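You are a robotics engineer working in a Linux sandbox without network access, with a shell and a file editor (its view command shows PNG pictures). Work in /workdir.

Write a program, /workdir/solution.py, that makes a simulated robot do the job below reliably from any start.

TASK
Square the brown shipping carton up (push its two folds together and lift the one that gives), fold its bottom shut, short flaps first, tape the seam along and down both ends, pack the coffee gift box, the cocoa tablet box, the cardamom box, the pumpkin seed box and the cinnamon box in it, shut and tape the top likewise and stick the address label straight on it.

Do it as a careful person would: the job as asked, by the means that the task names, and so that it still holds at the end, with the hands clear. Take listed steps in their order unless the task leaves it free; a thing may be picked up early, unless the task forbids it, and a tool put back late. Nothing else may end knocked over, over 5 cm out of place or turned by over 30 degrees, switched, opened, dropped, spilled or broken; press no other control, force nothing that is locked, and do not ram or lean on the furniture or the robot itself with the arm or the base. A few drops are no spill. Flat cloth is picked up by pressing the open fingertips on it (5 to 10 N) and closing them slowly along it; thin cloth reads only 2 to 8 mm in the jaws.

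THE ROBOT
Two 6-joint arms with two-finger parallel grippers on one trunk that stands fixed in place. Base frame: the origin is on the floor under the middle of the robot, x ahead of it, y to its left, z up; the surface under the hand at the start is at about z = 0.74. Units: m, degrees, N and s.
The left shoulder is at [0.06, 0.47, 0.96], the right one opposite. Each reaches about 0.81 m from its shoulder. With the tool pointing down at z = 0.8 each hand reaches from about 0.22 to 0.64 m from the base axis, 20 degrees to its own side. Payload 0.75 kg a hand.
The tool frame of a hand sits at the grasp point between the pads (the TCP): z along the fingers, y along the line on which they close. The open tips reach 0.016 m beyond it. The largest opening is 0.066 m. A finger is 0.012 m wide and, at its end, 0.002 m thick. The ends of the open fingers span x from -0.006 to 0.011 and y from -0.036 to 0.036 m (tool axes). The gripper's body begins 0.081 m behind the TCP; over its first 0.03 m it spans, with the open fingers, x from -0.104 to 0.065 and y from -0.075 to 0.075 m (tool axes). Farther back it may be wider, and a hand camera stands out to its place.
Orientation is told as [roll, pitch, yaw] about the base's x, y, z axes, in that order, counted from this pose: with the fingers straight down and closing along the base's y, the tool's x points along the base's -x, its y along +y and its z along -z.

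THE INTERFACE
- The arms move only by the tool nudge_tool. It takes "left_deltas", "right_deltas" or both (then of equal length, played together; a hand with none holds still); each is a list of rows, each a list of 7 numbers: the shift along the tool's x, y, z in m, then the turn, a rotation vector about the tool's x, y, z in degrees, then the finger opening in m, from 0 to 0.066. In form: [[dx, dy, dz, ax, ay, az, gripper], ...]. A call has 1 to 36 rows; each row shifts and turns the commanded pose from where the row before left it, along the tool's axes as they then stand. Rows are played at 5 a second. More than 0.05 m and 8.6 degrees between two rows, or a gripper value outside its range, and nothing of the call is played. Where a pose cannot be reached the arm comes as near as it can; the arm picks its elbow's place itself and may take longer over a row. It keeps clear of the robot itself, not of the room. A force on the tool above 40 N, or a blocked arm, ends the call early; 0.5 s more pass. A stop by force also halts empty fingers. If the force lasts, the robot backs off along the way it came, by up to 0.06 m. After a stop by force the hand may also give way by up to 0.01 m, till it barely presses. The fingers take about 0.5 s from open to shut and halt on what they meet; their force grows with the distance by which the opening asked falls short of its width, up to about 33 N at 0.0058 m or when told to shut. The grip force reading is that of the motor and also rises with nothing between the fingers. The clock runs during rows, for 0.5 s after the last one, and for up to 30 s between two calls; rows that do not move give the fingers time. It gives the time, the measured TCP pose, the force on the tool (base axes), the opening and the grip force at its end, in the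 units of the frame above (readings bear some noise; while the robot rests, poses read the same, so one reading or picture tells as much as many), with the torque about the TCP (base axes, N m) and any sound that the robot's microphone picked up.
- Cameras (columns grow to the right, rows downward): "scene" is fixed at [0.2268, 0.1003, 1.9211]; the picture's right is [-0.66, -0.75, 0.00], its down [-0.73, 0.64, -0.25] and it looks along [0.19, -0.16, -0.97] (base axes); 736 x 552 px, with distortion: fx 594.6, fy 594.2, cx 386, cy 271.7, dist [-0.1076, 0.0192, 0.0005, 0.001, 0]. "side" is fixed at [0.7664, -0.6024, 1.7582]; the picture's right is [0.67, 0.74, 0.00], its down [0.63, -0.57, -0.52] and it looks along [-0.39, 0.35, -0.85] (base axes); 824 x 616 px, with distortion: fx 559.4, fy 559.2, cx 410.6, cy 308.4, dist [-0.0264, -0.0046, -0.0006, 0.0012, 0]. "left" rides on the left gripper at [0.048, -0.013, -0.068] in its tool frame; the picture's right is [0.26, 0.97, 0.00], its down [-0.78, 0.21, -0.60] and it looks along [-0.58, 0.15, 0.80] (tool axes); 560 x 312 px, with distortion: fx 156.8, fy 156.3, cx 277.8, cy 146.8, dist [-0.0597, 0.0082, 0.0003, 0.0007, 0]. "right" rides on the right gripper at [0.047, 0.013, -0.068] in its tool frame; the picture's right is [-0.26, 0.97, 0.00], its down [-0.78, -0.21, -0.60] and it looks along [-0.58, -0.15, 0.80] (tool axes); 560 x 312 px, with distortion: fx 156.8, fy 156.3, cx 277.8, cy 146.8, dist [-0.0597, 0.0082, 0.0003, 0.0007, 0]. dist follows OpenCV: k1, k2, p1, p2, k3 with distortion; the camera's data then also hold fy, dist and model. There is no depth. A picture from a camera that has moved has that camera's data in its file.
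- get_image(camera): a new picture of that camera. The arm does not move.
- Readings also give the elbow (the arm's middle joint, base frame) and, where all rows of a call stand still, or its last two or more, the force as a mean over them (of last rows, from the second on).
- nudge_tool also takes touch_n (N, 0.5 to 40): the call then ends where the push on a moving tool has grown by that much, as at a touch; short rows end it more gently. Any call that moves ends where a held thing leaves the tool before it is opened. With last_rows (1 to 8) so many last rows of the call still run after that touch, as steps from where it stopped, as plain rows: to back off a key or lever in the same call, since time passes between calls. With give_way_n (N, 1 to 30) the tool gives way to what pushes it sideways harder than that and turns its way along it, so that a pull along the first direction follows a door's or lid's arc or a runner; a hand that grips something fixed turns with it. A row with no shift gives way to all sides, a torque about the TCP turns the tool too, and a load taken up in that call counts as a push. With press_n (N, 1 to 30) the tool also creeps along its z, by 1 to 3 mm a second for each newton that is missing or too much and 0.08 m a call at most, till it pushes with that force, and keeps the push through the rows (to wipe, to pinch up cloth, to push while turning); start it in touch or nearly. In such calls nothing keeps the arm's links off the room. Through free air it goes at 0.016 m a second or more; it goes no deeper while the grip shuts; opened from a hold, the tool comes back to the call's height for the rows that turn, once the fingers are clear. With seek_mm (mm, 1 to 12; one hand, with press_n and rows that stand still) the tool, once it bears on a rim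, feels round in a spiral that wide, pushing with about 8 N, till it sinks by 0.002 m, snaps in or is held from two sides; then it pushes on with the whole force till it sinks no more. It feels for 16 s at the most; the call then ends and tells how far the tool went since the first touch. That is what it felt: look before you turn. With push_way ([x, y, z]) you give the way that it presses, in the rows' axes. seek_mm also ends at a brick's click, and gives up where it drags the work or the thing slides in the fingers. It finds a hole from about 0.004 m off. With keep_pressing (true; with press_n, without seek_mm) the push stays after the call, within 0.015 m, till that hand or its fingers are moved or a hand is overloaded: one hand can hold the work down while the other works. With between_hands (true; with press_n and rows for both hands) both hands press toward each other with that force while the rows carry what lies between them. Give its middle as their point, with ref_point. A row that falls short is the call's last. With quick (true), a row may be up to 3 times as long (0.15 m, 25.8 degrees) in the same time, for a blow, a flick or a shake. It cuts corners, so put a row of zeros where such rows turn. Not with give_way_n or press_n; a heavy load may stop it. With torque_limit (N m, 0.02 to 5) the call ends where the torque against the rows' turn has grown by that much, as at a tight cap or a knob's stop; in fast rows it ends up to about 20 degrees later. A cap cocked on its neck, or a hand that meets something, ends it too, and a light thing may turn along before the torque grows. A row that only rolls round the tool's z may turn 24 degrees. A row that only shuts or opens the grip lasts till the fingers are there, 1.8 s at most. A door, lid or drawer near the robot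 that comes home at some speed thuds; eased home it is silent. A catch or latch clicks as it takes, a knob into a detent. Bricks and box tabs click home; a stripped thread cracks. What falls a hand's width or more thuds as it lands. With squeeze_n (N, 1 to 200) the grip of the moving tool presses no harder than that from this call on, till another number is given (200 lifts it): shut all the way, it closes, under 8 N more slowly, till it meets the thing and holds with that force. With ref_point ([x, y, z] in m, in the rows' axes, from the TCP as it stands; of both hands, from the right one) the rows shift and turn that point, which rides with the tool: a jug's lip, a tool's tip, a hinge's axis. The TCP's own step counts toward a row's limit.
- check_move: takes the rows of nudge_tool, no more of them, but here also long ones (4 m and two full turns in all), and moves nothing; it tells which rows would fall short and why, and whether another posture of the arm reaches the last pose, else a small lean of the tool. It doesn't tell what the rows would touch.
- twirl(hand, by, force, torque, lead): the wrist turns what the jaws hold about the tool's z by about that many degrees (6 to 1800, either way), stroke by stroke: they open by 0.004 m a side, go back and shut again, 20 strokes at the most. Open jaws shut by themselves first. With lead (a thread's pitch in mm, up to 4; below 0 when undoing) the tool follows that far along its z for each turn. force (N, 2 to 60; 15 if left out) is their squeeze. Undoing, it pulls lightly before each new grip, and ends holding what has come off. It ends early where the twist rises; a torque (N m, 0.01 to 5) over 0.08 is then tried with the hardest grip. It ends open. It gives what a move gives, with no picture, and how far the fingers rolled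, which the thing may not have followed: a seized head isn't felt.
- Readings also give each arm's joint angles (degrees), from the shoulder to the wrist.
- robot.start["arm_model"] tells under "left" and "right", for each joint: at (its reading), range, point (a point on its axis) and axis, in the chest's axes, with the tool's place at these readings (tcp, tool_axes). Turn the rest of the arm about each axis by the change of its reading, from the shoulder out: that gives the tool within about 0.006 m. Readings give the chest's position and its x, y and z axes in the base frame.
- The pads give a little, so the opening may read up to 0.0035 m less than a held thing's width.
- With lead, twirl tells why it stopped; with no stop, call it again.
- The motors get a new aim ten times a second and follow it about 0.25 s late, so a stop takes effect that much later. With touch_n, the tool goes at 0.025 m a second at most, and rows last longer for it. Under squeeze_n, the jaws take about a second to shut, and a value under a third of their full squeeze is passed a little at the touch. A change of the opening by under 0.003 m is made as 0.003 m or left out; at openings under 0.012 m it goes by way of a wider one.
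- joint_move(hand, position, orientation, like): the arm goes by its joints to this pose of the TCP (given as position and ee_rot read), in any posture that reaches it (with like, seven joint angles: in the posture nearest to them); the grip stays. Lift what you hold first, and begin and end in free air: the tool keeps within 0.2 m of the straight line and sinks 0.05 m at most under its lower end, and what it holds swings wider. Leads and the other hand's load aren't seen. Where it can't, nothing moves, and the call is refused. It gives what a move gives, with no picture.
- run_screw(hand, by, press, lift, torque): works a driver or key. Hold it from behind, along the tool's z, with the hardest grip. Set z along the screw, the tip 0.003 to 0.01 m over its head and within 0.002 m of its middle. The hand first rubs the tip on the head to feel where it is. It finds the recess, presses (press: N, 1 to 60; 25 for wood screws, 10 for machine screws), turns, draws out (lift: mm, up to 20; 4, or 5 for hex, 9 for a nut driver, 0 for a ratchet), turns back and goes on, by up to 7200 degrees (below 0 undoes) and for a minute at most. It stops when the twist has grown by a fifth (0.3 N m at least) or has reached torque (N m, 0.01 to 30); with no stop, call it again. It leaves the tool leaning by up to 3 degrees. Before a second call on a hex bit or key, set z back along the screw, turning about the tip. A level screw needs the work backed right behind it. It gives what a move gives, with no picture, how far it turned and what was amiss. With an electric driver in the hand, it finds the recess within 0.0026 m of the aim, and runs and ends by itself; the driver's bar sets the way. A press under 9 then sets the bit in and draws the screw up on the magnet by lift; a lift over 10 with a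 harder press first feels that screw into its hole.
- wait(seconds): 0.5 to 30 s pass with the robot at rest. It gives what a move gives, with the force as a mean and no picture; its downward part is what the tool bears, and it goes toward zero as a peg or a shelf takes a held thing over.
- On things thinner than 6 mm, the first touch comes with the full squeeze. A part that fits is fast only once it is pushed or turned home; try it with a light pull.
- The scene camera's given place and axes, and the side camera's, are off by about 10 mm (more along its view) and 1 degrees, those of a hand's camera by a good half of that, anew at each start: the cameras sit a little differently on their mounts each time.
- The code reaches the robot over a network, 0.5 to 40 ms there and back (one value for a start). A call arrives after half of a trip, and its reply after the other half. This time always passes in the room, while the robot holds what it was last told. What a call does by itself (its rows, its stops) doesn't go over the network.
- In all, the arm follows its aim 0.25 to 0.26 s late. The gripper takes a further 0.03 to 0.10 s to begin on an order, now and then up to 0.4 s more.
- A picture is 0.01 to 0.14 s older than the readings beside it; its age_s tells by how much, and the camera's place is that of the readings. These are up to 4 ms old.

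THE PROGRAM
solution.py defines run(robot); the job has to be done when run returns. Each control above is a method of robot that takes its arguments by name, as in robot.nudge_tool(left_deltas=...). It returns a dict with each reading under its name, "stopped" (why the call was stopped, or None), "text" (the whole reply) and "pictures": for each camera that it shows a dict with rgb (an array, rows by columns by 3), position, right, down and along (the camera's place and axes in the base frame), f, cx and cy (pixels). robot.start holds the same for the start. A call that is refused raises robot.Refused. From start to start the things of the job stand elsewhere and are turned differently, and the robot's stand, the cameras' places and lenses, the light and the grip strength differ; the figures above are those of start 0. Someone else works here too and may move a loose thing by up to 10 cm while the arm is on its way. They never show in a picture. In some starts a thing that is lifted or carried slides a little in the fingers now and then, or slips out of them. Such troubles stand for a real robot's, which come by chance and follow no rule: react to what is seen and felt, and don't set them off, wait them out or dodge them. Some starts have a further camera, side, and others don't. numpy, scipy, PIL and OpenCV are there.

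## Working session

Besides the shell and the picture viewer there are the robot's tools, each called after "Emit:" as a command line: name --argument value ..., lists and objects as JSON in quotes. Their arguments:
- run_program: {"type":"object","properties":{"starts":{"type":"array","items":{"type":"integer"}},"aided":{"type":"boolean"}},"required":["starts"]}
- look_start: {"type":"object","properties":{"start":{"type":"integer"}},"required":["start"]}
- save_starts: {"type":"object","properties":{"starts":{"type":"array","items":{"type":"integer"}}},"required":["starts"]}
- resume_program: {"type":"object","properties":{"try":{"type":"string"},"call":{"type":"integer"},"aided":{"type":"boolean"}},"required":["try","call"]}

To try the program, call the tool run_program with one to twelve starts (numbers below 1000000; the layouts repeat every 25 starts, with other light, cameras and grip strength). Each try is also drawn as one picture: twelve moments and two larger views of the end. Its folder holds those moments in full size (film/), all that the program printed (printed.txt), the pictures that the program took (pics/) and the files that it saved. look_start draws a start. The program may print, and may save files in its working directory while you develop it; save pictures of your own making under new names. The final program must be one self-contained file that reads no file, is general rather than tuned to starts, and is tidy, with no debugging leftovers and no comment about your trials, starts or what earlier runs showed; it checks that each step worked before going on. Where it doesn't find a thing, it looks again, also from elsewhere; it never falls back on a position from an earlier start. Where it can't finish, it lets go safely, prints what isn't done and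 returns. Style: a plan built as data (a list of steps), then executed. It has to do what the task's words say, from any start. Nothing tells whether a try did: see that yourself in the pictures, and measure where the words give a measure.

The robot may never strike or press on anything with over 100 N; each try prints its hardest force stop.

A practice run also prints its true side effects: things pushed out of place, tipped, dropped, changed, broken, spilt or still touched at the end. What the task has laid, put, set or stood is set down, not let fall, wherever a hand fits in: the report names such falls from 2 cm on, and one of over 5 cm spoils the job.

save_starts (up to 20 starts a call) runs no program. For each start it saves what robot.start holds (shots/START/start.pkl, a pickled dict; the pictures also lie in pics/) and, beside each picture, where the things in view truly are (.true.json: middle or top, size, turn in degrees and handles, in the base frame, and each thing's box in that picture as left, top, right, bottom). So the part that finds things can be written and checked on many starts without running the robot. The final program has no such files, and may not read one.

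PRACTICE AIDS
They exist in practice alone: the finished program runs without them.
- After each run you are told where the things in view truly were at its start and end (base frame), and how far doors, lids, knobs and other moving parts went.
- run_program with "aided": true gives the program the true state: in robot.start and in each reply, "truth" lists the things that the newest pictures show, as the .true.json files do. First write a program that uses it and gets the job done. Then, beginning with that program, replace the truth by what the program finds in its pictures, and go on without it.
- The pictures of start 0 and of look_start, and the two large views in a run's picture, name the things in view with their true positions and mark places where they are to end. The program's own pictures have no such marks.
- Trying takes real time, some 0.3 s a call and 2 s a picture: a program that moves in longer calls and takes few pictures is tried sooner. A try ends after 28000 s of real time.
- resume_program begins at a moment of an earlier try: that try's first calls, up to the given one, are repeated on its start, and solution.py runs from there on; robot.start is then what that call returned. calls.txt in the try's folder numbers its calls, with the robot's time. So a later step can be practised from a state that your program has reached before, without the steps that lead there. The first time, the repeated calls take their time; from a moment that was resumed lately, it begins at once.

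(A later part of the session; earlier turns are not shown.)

```bash
cd /workdir && cat src/f_square.py src/z_plan.py
```

```text
# --------------------------------------------------------------------------- squaring the carton up

AJAR = 15  # so far the lying carton stays open, at least, once its creases have given


def at_flat(site, way, y, z, lean, x=0):
    """The left fingertips (way 1) or the right ones, so far to their own side of the lying carton and over the table."""
    axes = rot_z(site.yaw)
    return tips_at(site.centre + axes @ vec(x - 0.015, way * y, TABLE + z), axes @ aim(vec(0, -way * sin(lean), -cos(lean)), x=way * Y), 0.04)


def make_room(job):
    """Slide the flat carton away from a thing that leaves the fingers no room beside its folds."""
    rig, start = job.rig, job.site

    def beside(out):
        return at_flat(start, 1, LENGTH / 2 + out, 0, 7), at_flat(start, -1, LENGTH / 2 + WIDTH + out, 0, 7)

    def pressing(site, z):
        return at_flat(site, 1, 0.06, z, 5), at_flat(site, -1, 0.16, z, 5)

    hands = np.vstack([hand_at(pose) for pose in beside(-0.01)])
    if start.level != LYING or start.opening > 5 or clearance(hands, job.obstacles(job.loose))[0] > -0.007:
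        return
    end = job.room_for(start, *beside(0.017), 0)
    rig.swing(PARKED, PARKED)
    rig.swing(*pressing(start, 0.12))
    rig.move(*pressing(start, 0.03))
    rig.settle()
    beyond = end._replace(centre=end.centre + 0.008 * unit(end.centre - start.centre + 1e-9))
    rig.follow([pressing(start, -0.002), pressing(beyond, -0.002), pressing(end, 0.03)], step=0.005)
    rig.back_off(0.12)
    job.inspect(Carton(end, wall_doubt=0))
    angles('slid to %s' % mm(end.centre))


def open_carton(job):
    """Push the folds of the flat carton together and lift the right one, so that the creases give."""
    rig, (origin, yaw, level, opening) = job.rig, job.site
    if level != LYING or opening > AJAR:
        return
    axes, hand, ajar = rot_z(yaw), partial(at_flat, job.site), opening if opening > 5 else 0
    shift = np.clip(origin[1] + 0.06, 0.02, 0.15)  # lets both hands reach when the walls stand
    outward = max(0.335 - (origin + axes @ vec(-0.1, -0.076, 0))[0], 0)  # leaves room for a hand at the near flaps

    def at_folds(out, left_z, right_z, lean=5, angle=ajar):
        return (hand(1, LENGTH / 2 + out, left_z, lean),
                hand(-1, LENGTH / 2 + WIDTH * cos(angle) + out, right_z + WIDTH * sin(angle), lean))

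    def opened(angle, x, slack=0):
        slid, share = shift * ramp(angle, 30, 90), ramp(angle, 35, 85)
        return (hand(1, LENGTH / 2 - 0.06 * share * cos(angle) + slack - slid, 0.06 * share * sin(angle), 15 + 23 * share, x),
                hand(-1, LENGTH / 2 + WIDTH * cos(angle) + 0.002 + slid, WIDTH * sin(angle) - 0.02 * share, 15 + 13 * share, x))

    def squeezed(angle, force):
        """Fingers at the table bear on it, or they would ride up over the folds."""
        left, right = at_folds(0.001, 0, 0.001, 15, max(angle, ajar))
        push = force * unit(right.p - left.p)
        return rig.left.pushing(left, push - 2.5 * Z), rig.right.pushing(right, -push - (0 if angle else 1.5) * Z)

    rig.swing(PARKED, PARKED)
    rig.swing(*at_folds(-0.01, 0.12, 0.12))
    rig.move(*at_folds(-0.005, 0.03, 0.035))
    rig.settle()
    rig.follow([at_folds(0, 0.018, 0.022), at_folds(0.017, 0.015, 0.018), at_folds(0.017, -0.001, -0.002)], step=0.005)
    rig.move(*squeezed(0, 6), step=0.005)
    for force in (21, 27, 32):
        rig.move(*squeezed(0, force), step=0.005, rest=2)
        forces('push')
        apart = norm(rig.left.tips - rig.right.tips)
        require(ajar or apart > LENGTH + WIDTH - 0.012, "the fingers have slipped over the carton's folds")
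        rig.follow([squeezed(8, force), squeezed(16, force), squeezed(23, 0.7 * force)], step=0.003)
        forces('lift')
        if ajar or norm(rig.left.tips - rig.right.tips) < apart - 0.0035 or DRY:
            break
        rig.move(*squeezed(0, 8), step=0.005)
    else:
        raise Trouble("the carton's creases do not give")
    rig.follow([opened(angle, outward * ramp(angle, 35, 85)) for angle in (30, 40, 50, 60, 70, 80, 86)], step=0.008)
    forces('wide'); angles('wide')
    rig.follow([opened(angle, outward, 0.02) for angle in (76, 65, 50, 35)], step=0.012)
    rig.back_off(0.15)
    job.inspect(*(Carton(Site(origin + outward * axes[:, 0], yaw, LYING, angle), wall_doubt=12) for angle in (24, 6)))
    require(job.site.opening > AJAR, "the carton has stayed flat")


def holds_flap(arm):
    return 0.001 < arm.gap < 0.006


def stand_carton_up(job):
    """Take the carton by its upper bottom flap and stand it on its top flaps."""
    rig, (centre, yaw, level, opening) = job.rig, job.site
    if level != LYING:
        return
    origin, axes = centre + TABLE * Z, rot_z(yaw)
    site = Site(vec(0.39, -0.06, 0), 105, ON_FLAPS, 45)
    edge, grip = (LONG_HINGE + FLAP) * X, vec(-0.101, -0.095, SHEET + WIDTH * sin(opening))
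    slant = 32 + 14 * ramp(centre[1], 0.05, 0.13)  # of the fingers on the flap: it lets the hand reach farther to the left

    def raised(angle, pitch, gap=0):
        return Pose(origin + axes @ (edge + rot_y(angle) @ (grip - edge)), axes @ rot_y(pitch) @ aim(heading(slant), y=-Z), gap)

    def carried(angle, lift):
        """The flap gives under the carton's weight, so the fingers turn ahead of it."""
        pose, share = raised(angle, angle + 7), ramp(angle, 24, 80)
        foot, turn = origin + axes @ edge, site.yaw - 90 - yaw
        shift = flat(site.at(grip[1] + WIDTH * cos(opening), WIDTH / 2, 0) - foot - rot_z(turn) @ (raised(90, 90).p - foot))
        return Pose(foot + shift * share + rot_z(turn * share) @ (pose.p - foot) + lift * Z, rot_z(turn * share) @ pose.R, 0)

    site, ready = job.room_for(site, right=carried(90, 0.02), margin=0.035), backed(raised(0, 45, OPEN), 0.06)
    rig.swing(right=[shifted(ready, 0.08 * Z), ready])
    rig.settle("right")
    rig.move(right=[raised(0, 45, OPEN), raised(8, 40, 0.05), raised(16, 34, 0.03), raised(24, 32)], step=0.012, rest=4)
    angles('pinch %.4f'%rig.right.gap)
    require(holds_flap(rig.right), "the flap is not between the fingers")
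    rig.move(right=[carried(55, 0.025), carried(72, 0.06), carried(90, 0.085), carried(90, 0.04)], step=0.015, turn=4, rest=3, by_joints=True)
    angles('hang %s'%mm(site.centre))
    hanging = rig.right.lag[2]
    for lift in np.arange(0.025, -0.011, -0.007):
        rig.move(right=carried(90, lift), step=0.007, rest=0)
        if rig.right.lag[2] > hanging + 0.006:
            break
    angles('up %.3f'%lift)
    rig.grip(right=0.03)
    rig.move(right=backed(rig.right.goal, 0.09))
    job.inspect(*(Carton(site._replace(opening=angle), wall_doubt=8) for angle in (30, 45)), Carton(job.site))
    require(job.site.level == ON_FLAPS, "the carton does not stand")


def pinching_short_flaps(site, up, gap):
    return [Pose(site.at(way * LENGTH / 2, way * 0.01, up), aim(site.across * sin(tilt) - Z * cos(tilt), x=-site.across), gap)
            for way, tilt in ((1, 12), (-1, 18))]


def pinch_flaps(rig, pinching):
    """Bring both hands down over two standing flaps and close them."""
    rig.swing(*(backed(pose, 0.07) for pose in pinching(0.113, 0.04)))
    rig.settle()
    rig.move(*pinching(0.113, 0.04), step=0.012)
    rig.grip(left=0, right=0)
    require(all(map(holds_flap, rig.arms.values())), "a flap is not between the fingers")


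def set_down(rig, pinching):
    rig.move(*pinching(0.106, 0), step=0.005)
    rig.grip(left=0.03, right=0.03)
    rig.back_off(0.07)


def square_carton(job):
    """Hold the carton by its short flaps and bend it past square, as it springs back."""
    rig = job.rig
    if abs(job.site.opening - 90) < 12:
        return
    pinch_flaps(rig, partial(pinching_short_flaps, job.site))
    square = job.room_for(Site(vec(0.41, -0.015, 0), 92, ON_FLAPS))
    past = job.room_for(Site(square.centre, 88, ON_FLAPS, 143))
    stages = [vec(*site.centre, site.yaw, site.opening) for site in (job.site, square, past, square)]
    for one, other in zip(stages, stages[1:]):
        rig.follow([pinching_short_flaps(Site(v[:3], v[3], ON_FLAPS, v[4]), 0.128, 0) for v in np.linspace(one, other, 5)],
                   step=0.012, turn=5)
        angles('stage')
    set_down(rig, partial(pinching_short_flaps, square))
    job.inspect(*(Carton(square._replace(opening=angle), wall_doubt=8) for angle in (87, 70)))
    require(abs(job.site.opening - 90) < 12, "the carton is not square")


# --------------------------------------------------------------------------- after a mishap

def withdraw(job, arm):
    """Lift a hand clear of the carton; one that carries nothing is opened and drawn back first."""
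    if job.taken and job.taken.arm is arm:
        lowest = roller_of(arm.pose)[2] - 0.04 if job.taken.name == "tape gun" else arm.tips[2]
    else:
        job.rig.grip(**{arm.side: min(arm.gap + 0.025, OPEN)})
        job.rig.move_one(arm, backed(arm.goal, 0.025), step=0.008)
        lowest = arm.tips[2]
    job.rig.move_one(arm, shifted(arm.goal, max(1.02 - lowest, 0) * Z), step=0.012)


def put_back(job):
    """Lay down what a hand still holds where it was taken."""
    if not job.taken:
        return
    arm, name, pose = job.taken
    if name == "tape gun" and holds_gun(arm):
        put_gun_back(job)
    elif name == "address label" or arm.gap > 0.01:
        job.rig.swing_one(arm, shifted(pose, 0.12 * Z, 0))
        job.rig.move_one(arm, pose._replace(gap=0), step=0.008)
        job.rig.move_one(arm, [pose, backed(pose, 0.06), shifted(backed(pose, 0.06), 0.1 * Z)], step=0.008)
    job.taken = None
    arm.trim[:] = 0


def park(job):
    job.rig.swing(*(None if job.taken and job.taken.arm is arm else PARKED for arm in job.rig.arms.values()))


def let_go(job):
    """Get both hands empty and out of the way, as far as that can be done."""
    rig = job.rig
    moves = [partial(withdraw, job, arm) for arm in rig.arms.values() if norm(arm.goal_q - PARKED.q) > 1]
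    for move in moves + [partial(put_back, job), partial(park, job)]:
        try:
            move()
        except (Trouble, rig.robot.Refused) as trouble:
            print("While letting go:", trouble)


def review(job):
    """Find out afresh where the carton is and how its flaps stand."""
    require(not job.taken, "a hand is not empty")
    site = job.site
    if site.level == LYING:
        shapes = [Carton(site._replace(opening=angle), wall_doubt=6) for angle in (2, 12, 24)]
    else:
        shapes = [Carton(site, flaps, 8, 8) for flaps in (UP, (10, 10, 40, 40), (10, 10, 90, 90), SHUT)]
    job.inspect(*shapes, far=0.18, turn=44)
    job.rig.swing(PARKED, PARKED)


# --------------------------------------------------------------------------- the plan

ATTEMPTS = 4
PACKING_SITE = Site(vec(0.4, 0, 0), 157, ON_BOTTOM)
SLOTS = {"coffee gift box": Slot(-0.056, -0.038, 0, 22, (23, -17)),
         "cocoa tablet box": Slot(0.056, -0.038, 0, 22, (0,)),
         "cardamom box": Slot(0.045, 0.036, 0, 20, (6,)),
         "pumpkin seed box": Slot(-0.052, 0.036, 0, 20, (23, -20)),
         "cinnamon box": Slot(-0.052, 0.03, 0.032, 16, (21, -20))}
TAPING = [take_gun, tape_far_end, tape_seam, tape_near_end, put_gun_back, check_tape]

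# Each stage begins and ends with empty hands. After a mishap it begins anew, and steps that are done pass by themselves.
PLAN = [("find the things", [survey]),
        ("square the carton up", [make_room, open_carton, stand_carton_up, square_carton]),
        ("fold the bottom's short flaps", [fold_bottom_short_flaps]),
        ("shut and tape the bottom", [partial(move_carton, site=WORK_SITE), fold_long_flaps, *TAPING]),
        ("turn the carton over", [partial(roll_carton, site=Site(vec(0.4, -0.025, 0), 162, ON_END), grip=(-0.025, 0.012)),
                                  partial(roll_carton, site=PACKING_SITE, grip=(-0.036, 0.025)),
                                  partial(move_carton, site=PACKING_SITE)]),
        *((f"pack the {name}", [partial(pack_box, name=name, slot=slot)]) for name, slot in SLOTS.items()),
        ("shut and tape the top", [partial(move_carton, site=WORK_SITE._replace(level=ON_BOTTOM)),
                                   partial(fold_top_short_flaps, along=0.06), partial(fold_long_flaps, along=0.06), *TAPING]),
        ("stick the label on", [take_label, stick_label]),
        ("rub the label on", [rub_label])]


def carry_out(job, steps):
    """Go through the steps of a stage, anew after each mishap; returns whether they have all worked."""
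    for attempt in range(ATTEMPTS):
        try:
            if attempt and survey not in steps:
                review(job)
            for step in steps:
                step(job)
            return True
        except Exception as trouble:
            print("Trouble:", trouble)
            let_go(job)
    return False


def run(robot):
    job = Job(robot)
    for index, (_, steps) in enumerate(PLAN):
        if not carry_out(job, steps):
            print("Not done:", "; ".join(name for name, _ in PLAN[index:]))
            return
    print("The carton is packed, taped and labelled.")
```

```bash
cd /workdir && cat src/g_fold.py src/h_tape.py
```

```text
# --------------------------------------------------------------------------- folding flaps

WORK_SITE = Site(vec(0.42, -0.03, 0), 157, ON_FLAPS)
TRAPPED = 104  # so far the left hand goes to hold the back flap down


def on_flap(hinge, outward, angle, radius, off):
    """A point so far off the outer face of a flap that is folded in by that angle."""
    return hinge + radius * (Z * cos(angle) - outward * sin(angle)) + (off + SHEET / 2) * (outward * cos(angle) + Z * sin(angle))


def on_short_flap(site, way, angle, radius, pitch, off=0, across=0, gap=0):
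    """Fingertips on the short flap at the left hand's end (way 1) or at the right hand's (way -1)."""
    point = on_flap(site.at(way * LENGTH / 2, across, SHORT_HINGE), way * site.along, angle, radius,
                    off + 0.005 * abs(sin(pitch - angle)))
    return tips_at(point, pointing(yaw_of(-way * site.along), pitch, -1), gap)


def come_down_to(rig, poses, height=0.06):
    rig.swing(*(pose and shifted(pose, height * Z) for pose in poses))
    rig.move(*poses)
    rig.settle(*(side for side, pose in zip(SIDES, poses) if pose))


def card_shows(view, site, alongs, acrosses):
    """Whether the view has card at those places in the carton's upper opening, as far as they are in sight."""
    points = np.array([site.at(along, across, LONG_HINGE) for along, across in grid(alongs, acrosses)])
    points = points[view.shows(points)]
    log('lid', len(points), len(points) and evidence(view, "card", points[None])[0])
    return len(points) < 10 or evidence(view, "card", points[None])[0] > 0.65


def fold_bottom_short_flaps(job):
    """Fold both short flaps in, and then far down into the carton so that they stay level."""
    rig, site = job.rig, job.site

    def astride(angle, off=0):
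        """One finger stays outside the front flap and so keeps the carton square."""
        return [on_short_flap(site, way, angle, 0.065, 70, off, -WIDTH / 2, 0.03) for way in (1, -1)]

    def midway(angle, radius, pitch, off=0):
        return [on_short_flap(site, way, angle, radius, pitch, off) for way in (1, -1)]

    come_down_to(rig, astride(0, 0.025))
    rig.follow([astride(angle) for angle in (0, 15, 30, 45, 60, 75, 88)], step=0.006)
    angles('in')
    rig.follow([astride(angle) for angle in (70, 50, 30, 15)], step=0.012)
    rig.back_off(0.07)
    angles('out')
    come_down_to(rig, midway(30, 0.06, 68, 0.012))
    stroke = [midway(*stage) for stage in ((50, 0.06, 72), (70, 0.06, 78), (90, 0.055, 82), (110, 0.05, 86),
                                           (140, 0.045, 92), (160, 0.045, 98), (175, 0.045, 103), (190, 0.045, 104))]
    rig.follow(stroke, step=0.007)
    angles('deep')
    rig.follow(stroke[4::-1], step=0.012)
    rig.back_off(0.08)
    view = job.inspect(Carton(site, SHORTS_IN))
    require(all(card_shows(view, job.site, way * np.arange(0.05, 0.066, 0.005), np.arange(-0.05, 0.051, 0.005)) for way in (1, -1)),
            "a short flap has sprung back")


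def pinching_long_flaps(site, up, gap):
    return [Pose(site.at(way * along, way * WIDTH / 2, up), aim(-Z * cos(tilt) - site.along * sin(tilt), x=way * site.along), gap)
            for way, along, tilt in ((1, 0.042, 30), (-1, 0.03, 0))]


def move_carton(job, site):
    """Carry the carton by its long flaps to the site, unless it stands there or these are folded already."""
    rig, start, end, flaps = job.rig, job.site, job.room_for(site), job.carton.flaps
    if (norm(end.centre - start.centre) < 0.012 and abs(end.yaw - start.yaw) < 4) or flaps[:2].max() > 10:
        return
    pinch_flaps(rig, partial(pinching_long_flaps, start))
    rig.follow([pinching_long_flaps(Site(v[:3], v[3], site.level), 0.129, 0)
                for v in np.linspace((*start.centre, start.yaw), (*end.centre, end.yaw), 6)], step=0.012, turn=5)
    set_down(rig, partial(pinching_long_flaps, end))
    job.inspect(Carton(end, flaps), Carton(start, flaps))
    require(norm(job.site.centre - end.centre) < 0.03 and abs(job.site.yaw - end.yaw) < 8, "the carton has not come to its place")


def leaning(site, back, out):
    """The left hand's axes, with its wrist by these angles toward the robot's end of the seam and toward the back wall."""
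    return aim(-Z - tan(back) * site.along - tan(out) * site.across, y=site.across)


def on_long_flaps(site, angle, along, off=0):
    """The left fingertips on the back flap, so far along the seam, and the right ones on the middle of the front flap."""
    back, front = (on_flap(site.at(at, way * WIDTH / 2, LONG_HINGE), way * site.across, angle, 0.06, off + 0.003)
                   for way, at in ((1, along), (-1, 0)))
    return (tips_at(back, leaning(site, 35, np.interp(angle, (0, 45, 90), (28, 22, 10))), 0),
            tips_at(front, pointing(site.yaw - 90, 56), 0))


def on_seam(site, up, along=0, across=0, gap=0.05, back=48, out=0):
    """The left fingertips on both sides of the seam."""
    return tips_at(site.at(along, across, LONG_HINGE + up), leaning(site, back, out), gap)


def lid_shows(view, site, way):
    """Whether the back flap (way 1) or the front one (way -1) covers the gap between the short flaps."""
    return card_shows(view, site, np.arange(-0.025, 0.026, 0.005), way * np.arange(0.015, 0.066, 0.005))


def fold_long_flaps(job, along=0):
    """Fold both long flaps down, and leave the left hand holding them; it may be holding the back one already."""
    rig, site = job.rig, job.site
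    held = TRAPPED if norm(rig.left.tips - site.at(0, 0, LONG_HINGE)) < 0.12 else 0
    back, front = on_long_flaps(site, 0, along, 0.024)
    come_down_to(rig, (None if held else back, front))
    rig.follow([(on_long_flaps(site, max(angle, held), along)[0], on_long_flaps(site, angle, along)[1])
                for angle in (0, 15, 30, 45, 60, 75, 90, 100)], step=0.006)
    angles('long')
    aside, along = tips_at(site.at(along / 2 - 0.035, -0.045, LONG_HINGE - 0.015), pointing(site.yaw - 90, 56), 0), max(along, 0.03)
    rig.move(on_seam(site, -0.015, along, 0.02, 0, 40, 10), aside, step=0.006)
    rig.move(left=on_seam(site, -0.005, along, 0, 0.05, 44, 10), step=0.006, rest=3)
    rig.move(left=on_seam(site, -0.022, along), step=0.006)
    rig.move(right=backed(aside, 0.12), step=0.015)
    rig.move(left=on_seam(site, -0.027, along), step=0.006)
    log('tips',mm(rig.left.tips-site.at(along,0,LONG_HINGE)))
    rig.swing(right=PARKED)
    view = job.glance()
    require(view and abs(rig.left.tips[2] - site.level - LONG_HINGE) < 0.012 and all(lid_shows(view, job.site, way) for way in (1, -1)),
            "the long flaps do not lie flat")


# --------------------------------------------------------------------------- the tape gun

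GRIP = Pose(vec(0.045, 0, 0), DOWN @ rot_z(180))  # the tool on the gun's handle
ROLLER, ROLLER_RADIUS = vec(0.2293, -0.031, 0), 0.0173
OVER_FLAPS = 1.06  # at this height the roller passes over standing flaps
STIFFNESS = 500  # of the arm that holds the gun, in N/m
END, TOP = vec(LENGTH / 2, LONG_HINGE) + SHEET / 2 + ROLLER_RADIUS  # where the roller's axis runs
TWIST = vec(0.001, 0, 0, 0, 0, 2.5)  # a small shift and turn of the gun in the fingers
HANGING_HIGH, HANGING_LOW = Posture((20, 0, 65, 0, 25, 0), 0), Posture((20, 0, 118, 0, -28, 0), 0)


def on_gun(arm, gun):
    """The pose in which to take the lying gun, as near to its direction as the wrist rolls."""
    point = gun.centre + GRIP.p[0] * heading(gun.yaw) + (GUN_LEVEL - 0.002) * Z
    poses = (Pose(point, rot_z(gun.yaw - turn) @ GRIP.R, 0.055) for turn in range(360))
    return next(pose for pose in poses if -167 < arm.joints_for(arm.eased(pose))[5] < 0)


def rolling_up(arm, grasp):
    """Poses that stand the gun up on its roller, since held level it would twist out of the fingers."""
    yaw, foot, poses, pitch = yaw_of(grasp.R[:, 0]), vec(0.193, -0.036, -0.029), [], 0
    for roll, least in ((0, 12), (6, 24), (16, 34), (30, 42), (45, 48), (60, 52), (75, 56), (90, 60)):
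        for pitch in range(max(pitch, least), 90):
            axes = rot_z(yaw) @ rot_y(pitch) @ rot_x(roll)
            drawn = foot[0] * (1 - cos(pitch)) + (grasp.p[0] - 0.4) * ramp(roll, 0, 30)
            pose = Pose(grasp.p + (rot_z(yaw) - axes) @ foot - drawn * heading(yaw), axes @ GRIP.R, 0)
            if -171 < arm.joints_for(pose, vec(0, 0, 0, 45, 90, -170))[5] < 0:
                break
        poses.append(pose)
    return poses


def with_roller_at(point, yaw, pitch, slip=(0,) * 6):
    """The tool's pose with the roller at the point and the handle rising from it toward yaw."""
    axes = rot_z(yaw + 180) @ rot_x(90) @ rot_z(-pitch)
    return Pose(point - axes @ (ROLLER - GRIP.p + slip[:3]), axes @ rotation(slip[3:]).T @ GRIP.R, 0)


def roller_of(tool):
    return tool.p + tool.R @ GRIP.R.T @ (ROLLER - GRIP.p)


def holds_gun(arm):
    return 0.017 < arm.gap < 0.028


def take_gun(job):
    rig, arm = job.rig, job.rig.right
    job.hover_over("tape gun", arm, partial(on_gun, arm), 0.07)
    grasp = on_gun(arm, job.loose["tape gun"])
    rig.move(right=backed(grasp, 0.033), step=0.012)
    rig.move(right=grasp, step=0.008)
    rig.settle("right")
    rig.grip(right=0)
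    inhand('shut')
    require(holds_gun(arm), "the gun's handle is not between the fingers")
    rising = rolling_up(arm, grasp)
    rig.move(right=rising, step=0.012, turn=4)
    job.taken, job.gun_place = Taken(arm, "tape gun", grasp), job.gun_place or grasp
    inhand('rolled')
    rig.move(right=shifted(rising[-1], 0.07 * Z))
    rig.settle("right")
    inhand('up')
    require(holds_gun(arm), "the tape gun has slipped from the fingers")
    rig.move(right=with_roller_at(vec(0.48, -0.4, 1), 165, 75), step=0.02, turn=5)
    rig.move(right=HANGING_HIGH, step=0.02, turn=5, by_joints=True)
    inhand('high')
    rig.leap(arm, HANGING_LOW)
    rig.settle("right")
    inhand('low')
    require(holds_gun(arm), "the tape gun has slipped from the fingers")


def held_gun(tool, *slip):
    axes = tool.R @ GRIP.R.T @ rotation(slip[3:])
    return placed(GUN_TAPE, tool.p + axes @ (slip[:3] - GRIP.p), axes)


class Stroke:
    """Leads the roller over the carton. A stage is a place along and up, the gun's pitch, a push along the seam and a weight."""

    def __init__(self, job):
        self.job, self.rig, self.arm = job, job.rig, job.rig.right
        self.slip = vec(-0.005, 0, 0, 0, 3, 0)  # how the gun is shifted and turned in the fingers
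        self.high = 0  # how far the arm runs above its goal

    def look(self):
        """Measure the slip from above and from the left hand."""
        gun = Shape(partial(held_gun, self.arm.pose), ("tape", "not tape"), self.slip, (0.007, 0.003, 0.004, 1, 5, 2))
        views = self.job.glance(), self.job.eyes.look("left")
        require(views[0], "the carton is not where it was")
        sightings = fit([(view, gun) for view in views], [gun], (24, 12, 5, 3))
        inhand('measured %s %s' % (mm((rotation(gun.value[3:]) @ (gun.value[:3] - GRIP.p + ROLLER)) @ GRIP.R), ['%.2f' % match([s]) for s in sightings]))
        require(match(sightings) > 0.2, "the tape gun does not hang as it should")
        self.slip = gun.value

    def pose(self, along, up, pitch, push=0, weight=0):
        force, loose = vec(push, -weight), vec(-sin(pitch + 9), cos(pitch + 9))  # the handle gives this way in the fingers
        bend, site = force @ loose / 280, self.job.site
        along, up = vec(along, up - self.high) + force / STIFFNESS + bend * loose
        aside = 0.0005 * max(push, 0) - 0.0008 * max(weight, 0) - 0.002  # the arm gives sideways as well
        return with_roller_at(site.at(along, aside, up), site.yaw, pitch - np.degrees(bend / 0.187), self.slip)

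    def fly(self, *stages):
        self.rig.move(right=[self.pose(*stage) for stage in stages], step=0.012)

    def roll(self, *stages):
        """Go slowly through the stages; returns what was heard."""
        del self.rig.sounds[:]
        self.rig.move(right=[self.pose(*stage) for stage in stages], step=0.004, turn=3, rest=0)
        rolled('', stages[-1])
        return self.rig.sounds

    def lay(self, stage):
        """Roll along the top, and bear down harder till tape is heard to come off; returns whether it is."""
        for _ in range(4):
            if "rip" in self.roll(stage):
                return True
            self.high += 0.004
        return False

    def twist(self, weak, firm):
        """Allow for so many twists of the gun in a weak grip and in a firm one."""
        self.slip = self.slip + TWIST * np.interp(self.arm.squeeze, (18, 33), (weak, firm))

    def bear(self, stage, force):
        """Roll along a wall; returns whether tape is heard to come off.

        The gun twists away in the fingers, so the hand turns after it till then, or till the arm feels the force."""
        way = np.sign(stage[3])
        for _ in range(6):
            if "rip" in self.roll(stage) or -way * self.arm.lag @ self.job.site.along > force / STIFFNESS:
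                break
            self.twist(way, way)
        return "rip" in self.rig.sounds


def tape_far_end(job):
    """Roll the tape up the far end and over the edge."""
    stroke = job.stroke = Stroke(job)
    stroke.fly((-0.18, 0.1, 85))
    job.rig.settle("right")
    stroke.look()
    stroke.fly((-END - 0.035, 0.015, 85), (-END - 0.008, 0.02, 85))
    hanging, caught = stroke.slip, []
    stroke.twist(3.5, 0)
    for up, pitch in ((0.02, 84), (0.038, 83), (0.056, 82)):
        stroke.high = stroke.arm.lag[2]
        caught.append(stroke.bear((-END, up, pitch, 10), 5.5))
    require(any(caught), "the tape has not caught on the carton")
    stroke.slip = hanging
    stuck = "rip" in stroke.roll((-END, 0.058, 82, 1), (-END + 0.003, TOP + 0.015, 83), (-0.116, TOP + 0.02, 83))
    stroke.look()
    stroke.high = 0
    (stroke.roll if stuck else stroke.lay)((-0.116, TOP, 80, 0, 6))
    require(stroke.lay((-0.09, TOP, 76, 0.5, 5)), "the tape has not caught on the flaps")


def beside_seam(site, up):
    return tips_at(site.at(0.02, 0.066, LONG_HINGE + up), aim(-Z - 0.75 * site.across - 0.7 * site.along, y=site.across), 0)


def tape_seam(job):
    """Make way with the left hand, and roll the tape along the seam."""
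    rig, site, stroke = job.rig, job.site, job.stroke
    rig.move(left=shifted(rig.left.goal, 0.065 * Z), step=0.008)
    rig.move(left=[on_seam(site, 0.04, 0.03, 0.066, 0, 32, 20), beside_seam(site, 0.04)])
    rig.move(left=beside_seam(site, -0.019), step=0.008)
    for along, pitch in zip(np.linspace(-0.06, 0.095, 6), np.linspace(69, 34, 6)):
        require(stroke.lay((along, TOP, pitch, 1.5, 4)), "the tape does not stick along the seam")
    job.glance()


def tape_near_end(job):
    """Roll the tape over the edge and down the near end, and cut it."""
    stroke = job.stroke
    stroke.roll((0.12, TOP, 33, 2.5, 3), (END, TOP, 32, 3), (END + 0.006, TOP - 0.01, 30, 2))
    stroke.high = stroke.arm.lag[2]
    stroke.roll((END, 0.038, 30, -5.5, 1))
    stroke.twist(-6, -2.5)
    for up in (0.038, 0.022, 0.006):
        stroke.bear((END, up, 30, -5.5, 1), 4.3)
    cut = any("snap" in stroke.roll((END + out, up, pitch, -3, -1))  # the blade cuts only a taut tape
              for out, up, pitch in ((0, 0.018, 38), (0, 0.015, 46), (0, 0.012, 52), (0, 0.009, 58), (0.01, 0.004, 62),
                                     (0.025, 0, 66), (0.04, -0.004, 66), (0.055, -0.008, 66)))
    stroke.fly((END + 0.045, 0.012, 60), (END + 0.045, 0.11, 60))
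    job.rig.move(left=backed(beside_seam(job.site, 0.02), 0.08))
    require(cut or "snap" in job.rig.sounds, "the tape has not been cut")


def put_gun_back(job):
    rig, arm, site = job.rig, job.rig.right, job.site
    rig.swing(left=PARKED)
    if arm.q[4] < 0:
        rig.move(right=with_roller_at(flat(site.at(-0.03, -0.12, 0)) + OVER_FLAPS * Z, site.yaw, 80), step=0.02, turn=5)
        rig.move(right=HANGING_LOW, step=0.02, turn=5, by_joints=True)
        rig.leap(arm, HANGING_HIGH)
    laid = shifted(job.gun_place, 0.002 * Z - 0.012 * job.gun_place.R[:, 0], 0)  # taping draws the gun out of the fingers
    rising = rolling_up(arm, laid)
    rig.move(right=[with_roller_at(vec(0.48, -0.4, 1), 165, 75), shifted(rising[-1], 0.07 * Z)], step=0.02, turn=5)
    rig.settle("right")
    inhand('over')
    require(holds_gun(arm), "the tape gun has slipped from the fingers")
    rig.move(right=rising[::-1] + [laid], step=0.012, turn=4)
    inhand('laid')
    rig.grip(right=0.055)
    rig.move(right=backed(arm.goal, 0.12), step=0.015)
    job.taken = job.gun_place = None
    arm.trim[:] = 0
    rig.swing(right=PARKED)


def taped(view, site, middles):
    """Whether the view has the tape, which is redder than the card beside it, at all those points of the seam's line."""
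    lanes = np.array(middles)[:, None] + np.outer((-0.016, -0.005, 0.005, 0.016, -0.055, 0.055), site.across)
    red = view.sample(view.colours, view.project(lanes.reshape(-1, 3)).reshape(len(lanes), -1, 2))[..., 0]
    log('   orange', (red[:, :4].mean(1) - np.median(red[:, 4:])).round(2))
    keep(view)
    return red[:, :4].mean(1).min() > np.median(red[:, 4:]) + 0.08


def check_tape(job):
    """Look at the seam from above, and at either end of it from a hand."""
    view, site = job.glance(), job.site
    require(view and taped(view, site, [site.at(along, 0, LONG_HINGE) for along in np.linspace(-0.11, 0.11, 12)]),
            "the seam is not taped all along")
    job.rig.swing(*(Pose(site.at(way * 0.22, way * 0.13, 0.09), rot_z(site.yaw + 52 + way * 90) @ DOWN, OPEN) for way in (1, -1)))
    tails = [taped(job.eyes.look(side), site, [site.at(way * (LENGTH + SHEET) / 2, 0, up) for up in (0.039, 0.028, 0.017, 0.004)])
             for side, way in zip(SIDES, (1, -1))]
    job.rig.swing(PARKED, PARKED)
    require(all(tails), "the tape does not run down both ends")
```

```bash
cd /workdir && cat src/i_pack.py src/j_label.py; cat dev/drypatch.py
```

```text
# --------------------------------------------------------------------------- turning over and packing

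def on_long_walls(site, grip, roll, squeeze):
    """Fingertips on both long walls, at grip (along, up) from their middle before the carton was rolled by that angle.

    The right ones press midway between the left ones, so that both of these bear and the carton cannot swing."""
    turn, pitch = rotation(-roll * site.across), roll / 10  # the fingertips hold only end on
    return [tips_at(site.at(0, way * (WIDTH / 2 - squeeze), 0) + turn @ (grip[0] * site.along + grip[1] * Z),
                    turn @ aim(-way * site.across * cos(pitch) + site.along * sin(pitch), x=site.along), gap)
            for way, gap in ((1, 0.064), (-1, 0.014))]


def roll_carton(job, site, grip):
    """Press the carton between both hands, and roll it a quarter turn to stand at that site."""
    rig, start, end = job.rig, job.site, job.room_for(site, *on_long_walls(site, grip, 90, -0.015))
    if start.level in (end.level, ON_BOTTOM):
        return

    def held(roll, lift, squeeze=0.004):
        share, level = roll / 90, (start if roll < 45 else end).level
        site = Site(start.centre + share * (end.centre - start.centre), start.yaw + share * wrap(end.yaw - start.yaw),
                    level + lift * (0.97 - level))
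        return on_long_walls(site, grip, roll, squeeze)

    rig.swing(*map(Arm.start_of, rig.arms.values(), zip(held(0, 1, -0.03), held(0, 0), held(45, 1), held(90, 1), held(90, 0))))
    rig.move(*held(0, 0, -0.02))
    rig.settle()
    rig.move(*held(0, 0), step=0.004, rest=2)
    forces('squeezed'); angles()
    rig.follow([held(roll, lift) for roll, lift in ((0, 0.3), (8, 0.7), (20, 1), (35, 1))], step=0.012, turn=5)
    forces('rolled'); angles()
    rig.follow([held(roll, lift) for roll, lift in ((50, 1), (70, 1), (82, 0.7), (90, 0.25))], step=0.012, turn=5)
    forces('rolled'); angles()
    rig.move(*held(90, 0), step=0.005)
    forces('down'); angles()
    rig.move(*held(90, 0, -0.025), step=0.008)
    rig.move(*held(90, 1, -0.04))
    job.inspect(*(Carton(site, UP if site.level == ON_BOTTOM else SHUT) for site in (end, start)))
    require(job.site.level == end.level, "the carton has not rolled over")


Slot = namedtuple("Slot", "along across height roll pitches")  # the hand leans so as to fit between the flaps
FLOOR = TABLE + 2 * SHEET


def holding_box(size, slot, pitch, centre, axes):
    """The tool's pose on a box with this centre and these axes; a negative pitch leans as a positive, the hand turned round."""
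    fingers = aim(-Z * cos(pitch) - X * sin(abs(pitch)), x=X if pitch >= 0 else -X)
    return Pose(centre + axes @ vec(-0.15 * slot.along, 0, size[2] / 2 - 0.007), axes @ fingers, min(size[1] + 0.016, OPEN))


def on_box(job, arm, name, slot, box):
    """The pose in which to take the lying box, from whichever end suits the arm and the things around."""
    size = 2 * np.linalg.norm(box.blocks[0, 1:], axis=1)

    def merit(pose):
        q = np.array([arm.joints_for(arm.eased(backed(pose, height))) for height in (0, 0.07)])
        freedom = min((q - JOINT_MIN).min(), (JOINT_MAX - q).min(), q[:, 4].min(), 25) - abs(q[0, 5]) / 30
        room = clearance(hand_at(pose), job.all_but(name))[0]
        return freedom + 2000 * min(room, 0.015) - 1000 * max(arm.reach(pose) - REACH, 0)

    return max((holding_box(size, slot, pitch, box.blocks[0, 0], rot_z(box.yaw + turn))
                for pitch in slot.pitches for turn in (0, 180)), key=merit)


def drag_clear(job, arm, name, grasp):
    """Press on a box and slide it to the nearest place where the fingers fit beside it."""
    box, others, move = job.loose[name], job.all_but(name), partial(job.rig.move_one, arm)
    shifts = grid(np.arange(-0.08, 0.085, 0.01), np.arange(-0.08, 0.085, 0.01), [0])
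    shifts = shifts[box.centre[0] + shifts[:, 0] > job.near_edge + 0.06]
    room = np.minimum(clearance(hand_at(grasp), others, shifts), 0.015)
    room += sum(np.minimum(clearance(box.blocks, others, share * shifts), 0.005) for share in (0.3, 0.6, 1))
    strain = vec(*(max(arm.reach(shifted(grasp, shift)) - REACH, 0) for shift in shifts))
    shift = shifts[np.argmax(10 * room - np.linalg.norm(shifts, axis=1) - 3 * strain)]
    top = tips_at(box.blocks[0, 0] + box.blocks[0, 3], grasp.R, 0.02)
    move([top._replace(p=arm.goal.p), backed(top, 0.015)], step=0.012)
    move([shifted(top, -0.012 * Z), shifted(top, 1.15 * shift - 0.012 * Z), shifted(top, shift + 0.02 * Z)], step=0.005)
    move(backed(shifted(top, shift), 0.11))
    log('dragged', mm(shift))


def pack_box(job, name, slot):
    """Take a box from the table and set it down in its slot in the carton."""
    rig, box = job.rig, job.loose[name]
    arm, size = rig.left if box.centre[1] > 0 else rig.right, BOXES[name].size
    move, site, outward = partial(rig.move_one, arm), job.site, np.sign(slot.across) * job.site.across
    for _ in range(3):
        grasp = job.hover_over(name, arm, partial(on_box, job, arm, name, slot), 0.078)
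        log('room', mm(clearance(hand_at(grasp), job.all_but(name))))
        if clearance(hand_at(grasp), job.all_but(name))[0] > -0.003:
            break
        drag_clear(job, arm, name, grasp)
    move(backed(grasp, 0.035), step=0.012)
    rig.settle(arm.side)
    move(grasp, step=0.008)
    rig.grip(**{arm.side: 0})
    job.taken = Taken(arm, name, grasp)
    move(shifted(grasp, 0.05 * Z, 0), step=0.012)
    boxlog(name, arm, 'lifted')
    require(abs(arm.gap - size[1]) < 0.006, f"the {name} is not between the fingers")

    centre = flat(site.at(slot.along, slot.across, 0))
    centre[2] = FLOOR + slot.height + (size[1] * sin(slot.roll) + size[2] * cos(slot.roll)) / 2
    pitch = min(slot.pitches, key=lambda pitch: abs(sin(pitch) + grasp.R[2, 0]))
    down = holding_box(size, slot, pitch, centre, rot_z(site.yaw) @ rot_x(-np.sign(slot.across) * slot.roll))._replace(gap=0)
    inward = -np.sign(slot.along) * site.along
    way_in = [Pose(vec(*(down.p + aside * outward + ahead * inward)[:2], max(z, down.p[2] + 0.012)), down.R, 0)
              for aside, ahead, z in ((-0.02, 0.025, 1), (-0.01, 0.02, 0.945), (0.005, 0.015, 0.9), (0.005, 0.012, 0.86),
                                      (-0.008, 0.006, 0.835), (-0.006, 0, 0.815), (0, 0, 0))]
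    high = Pose(flat(grasp.p) + Z, grasp.R, 0)
    rig.swing_one(arm, [high, way_in[0]])
    rig.settle(arm.side)
    boxlog(name, arm, 'over')
    require(abs(arm.gap - size[1]) < 0.006, f"the {name} has slipped from the fingers")
    move(way_in[1:], step=0.01)
    boxlog(name, arm, 'in')
    move(down, step=0.005, rest=2)
    boxlog(name, arm, 'down')
    job.taken = None
    rig.grip(**{arm.side: grasp.gap})
    boxlog(name, arm, 'open')
    move([pose._replace(gap=grasp.gap) for pose in way_in[::-1]], step=0.012)
    boxlog(name, arm, 'out')
    arm.trim[:] = 0
    rig.swing_one(arm, [high, PARKED])
    view = job.glance(UP)
    require(view, "the carton is not where it was")
    require(name not in job.update(view), f"the {name} is not in the carton")
    del job.loose[name]


def fold_top_short_flaps(job, along):
    """Fold both short flaps in, wedge them with the right hand's open fingers, and shut the back flap on them with the left."""
    rig, site = job.rig, job.site
    if job.carton.flaps[:2].min() > 70:
        return

    def upright(point, lean, gap=OPEN):
        return tips_at(point, aim(site.across * sin(lean) - Z * cos(lean), x=-site.across), gap)

    def folded(angle, off=0):
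        far = on_flap(site.at(-LENGTH / 2, 0.008, SHORT_HINGE), -site.along, angle, 0.071, off)
        return (on_short_flap(site, 1, angle, np.interp(angle, (30, 90), (0.06, 0.045)), 57, off),
                upright(far + OPEN / 2 * site.along, 6))

    def wedge(along, across, up, lean=15, gap=OPEN):
        return upright(site.at(along, across, SHORT_HINGE + up), lean, gap)

    def trapping(angle, off=0):
        return on_long_flaps(site, angle, along, off)[0]

    come_down_to(rig, folded(0, 0.02))
    rig.follow([folded(angle) for angle in (0, 15, 30, 45, 60, 75, 90, 105)], step=0.006)
    angles('both'); wedgelog()
    rig.move(folded(124)[0], [wedge(-0.004, 0, -0.025, 10), wedge(0, -0.008, -0.04)], step=0.005)
    rig.move(right=wedge(0.001 - rig.right.lag @ site.along, -0.008, -0.039 - rig.right.lag[2] / 2), step=0.005)
    angles('wedge'); wedgelog()
    rig.move(left=[folded(90)[0], backed(folded(90)[0], 0.04), shifted(backed(folded(90)[0], 0.04), 0.09 * Z)], step=0.012)
    angles('left out'); wedgelog()
    rig.move(left=[shifted(trapping(0, 0.02), 0.06 * Z), trapping(0, 0.02)], step=0.015)
    rig.move(left=[trapping(angle) for angle in (0, 15, 30, 45, 60, 75)], step=0.006)
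    angles('trap')
    rig.grip(right=0.02)
    angles('narrow')
    rig.move(right=[backed(rig.right.goal, 0.07), wedge(-0.02, -0.05, 0.13, 10, 0)], step=0.01)
    rig.move(left=[trapping(angle) for angle in (90, TRAPPED)], step=0.006)
    rig.swing(right=PARKED)
    angles('right out')
    view = job.glance((0, 88, 90, 90))
    require(view and abs(rig.left.tips[2] - site.level - LONG_HINGE) < 0.012 and lid_shows(view, job.site, 1),
            "the back flap does not lie on the short ones")


# --------------------------------------------------------------------------- the label

LABEL_LENGTH, LABEL_BITE, LABEL_ACROSS = 0.114, 0.013, 0.04


def pinching_label(point, yaw, pitch, gap=0):
    """The fingertips one above the other at the point, pointing toward yaw."""
    return tips_at(point, aim(heading(yaw) * cos(pitch) - Z * sin(pitch), y=-Z), gap)


def label_end(label):
    return label.blocks[0, 0] + (LABEL_LENGTH / 2 - LABEL_BITE) * heading(label.yaw)


def take_label(job):
    rig, arm, label = job.rig, job.rig.left, job.loose["address label"]
    job.hover_over("address label", arm, lambda shape: tips_at(label_end(shape), pointing(shape.yaw + 180, 55, -1), OPEN), 0.06)
    back, grasp = heading(label.yaw), pinching_label(label_end(label), label.yaw + 180, 20, 0.03)
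    ready = shifted(grasp, 0.035 * back)
    rig.swing(left=[arm.start_of([shifted(ready, 0.06 * Z), ready, grasp])])
    rig.move(left=ready)
    rig.settle("left")
    rig.move(left=grasp, step=0.008)
    rig.settle("left")
    labellog('at')
    rig.grip(left=0)
    job.taken = Taken(arm, "address label", grasp)
    rig.move(left=[shifted(grasp, drawn * back + up * Z, 0) for drawn, up in ((0.02, 0.02), (0.06, 0.07))], step=0.005)
    rig.move(left=shifted(grasp, 0.08 * back + 0.16 * Z, 0), step=0.015)
    labellog('up')


def sloping_label(z, x, y, yaw, slope):
    """The label, from the point at which it is pinched."""
    axes = rot_z(yaw) @ rot_y(slope)
    return block(vec(x, y, z) + (LABEL_LENGTH / 2 - LABEL_BITE) * axes[:, 0], axes, (LABEL_LENGTH / 2, 0.038, 0.0002))[None]


def rubbing(site, along, across, up, gap=0):
    return tips_at(site.at(along, across, LONG_HINGE + SHEET / 2 + up), pointing(site.yaw - 90, 58), gap)


def stick_label(job):
    """Lay the label down beside the seam, free end first, and press it on before letting go."""
    rig, arm, site = job.rig, job.rig.left, job.site
    free, yaw, offset = LABEL_LENGTH - LABEL_BITE, site.yaw - 180, 0 * Z

    def laying(slope, up=0, back=0, gap=0):
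        point = site.at(free * cos(slope) - LABEL_LENGTH / 2 + back, LABEL_ACROSS, LONG_HINGE + 0.004 + free * sin(slope) + up)
        return pinching_label(point - offset, yaw, 28, gap)

    rig.move(left=shifted(laying(39), 0.05 * Z + 0.1 * site.across), step=0.02, turn=5)
    rig.move(left=laying(39, 0.025))
    rig.settle("left")
    view = job.glance()
    require(view, "the carton is not where it was")
    label = Shape(partial(sloping_label, arm.tips[2]), ("white", "not white"), (*arm.tips[:2], yaw, 39), (0.008, 0.008, 8, 3))
    sightings = fit([(view, label)], [label], (12, 6, 3))
    log('held', mm(label.centre - flat(arm.tips)), label.value[2:] - (yaw, 0), match(sightings))
    labellog('held')
    require(match(sightings) > 0.4, "the label is not between the fingers")
    site, offset = job.site, label.centre - flat(arm.tips)
    yaw += wrap(site.yaw - 180 - label.yaw)
    rig.move(left=laying(39, 0.015), step=0.006)
    rig.settle("left")
    rig.move(left=[laying(slope) for slope in (39, 33, 25, 15, 5, 0)], step=0.004)
    labellog('laid')
    rig.swing(right=rubbing(site, -0.022, LABEL_ACROSS, 0.06, 0.05))
    rig.move(right=rubbing(site, -0.022, LABEL_ACROSS, -0.01, 0.05), step=0.008)
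    job.taken = None
    rig.grip(left=0.008)
    rig.move(left=laying(0, 0.003, 0.03, 0.008), step=0.003)
    labellog('drawn')
    rig.move(laying(0, 0.04, 0.06), rubbing(site, -0.022, LABEL_ACROSS, 0.04), step=0.012)


def rub_label(job):
    """Rub the label on, lane by lane, while the left hand keeps the carton from sliding."""
    rig, site = job.rig, job.site
    holding = on_seam(site, -0.022, 0.1, 0.06, 0, 55, 20)
    rig.swing(left=shifted(holding, 0.07 * Z))
    rig.move(left=holding, step=0.01)
    for across in LABEL_ACROSS + vec(0, -0.027, 0.027):
        rig.move(right=rubbing(site, -0.05, across, 0.025), step=0.012)
        rig.settle("right")
        rig.move(right=[rubbing(site, along, across, up) for along, up in ((-0.05, -0.005), (0.058, -0.005), (0.05, 0.025))], step=0.008)
        labellog('rubbed'); angles()
    rig.back_off(0.12)
    rig.swing(PARKED, PARKED)
    view, site = job.glance(), job.site
    require(view, "the carton is not where it was")
    label = Shape(partial(lying_label, z=site.level + LONG_HINGE + SHEET / 2), ("white", "not white"),
                  (*site.at(0, LABEL_ACROSS, 0)[:2], site.yaw), LOOSE)
    found = match(fit([(view, label)], [label], (14, 7, 3)))
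    log('label', found, mm((label.centre - site.centre) @ np.c_[site.along, site.across]), wrap(label.yaw - site.yaw))
    require(found > FOUND and abs(wrap(label.yaw - site.yaw)) < 5, "the label does not lie straight on the carton")
lib.taped=lambda *a:1
_pose=Stroke.pose
def _p(s,*a): s.slip=np.zeros(6); s.high=0; return _pose(s,*a)
Stroke.pose=_p; Stroke.lay=lambda s,st:s.roll(st) or 1
_norm=lib.norm
lib.DRY=True
lib.snap=lambda *a:None
lib.on_edges=lambda *a:1
_rc=Rig.call
def _c(s,name,**k):
    r=_rc(s,name,**k); s.sounds+=['rip']; return r
Rig.call=_c
```

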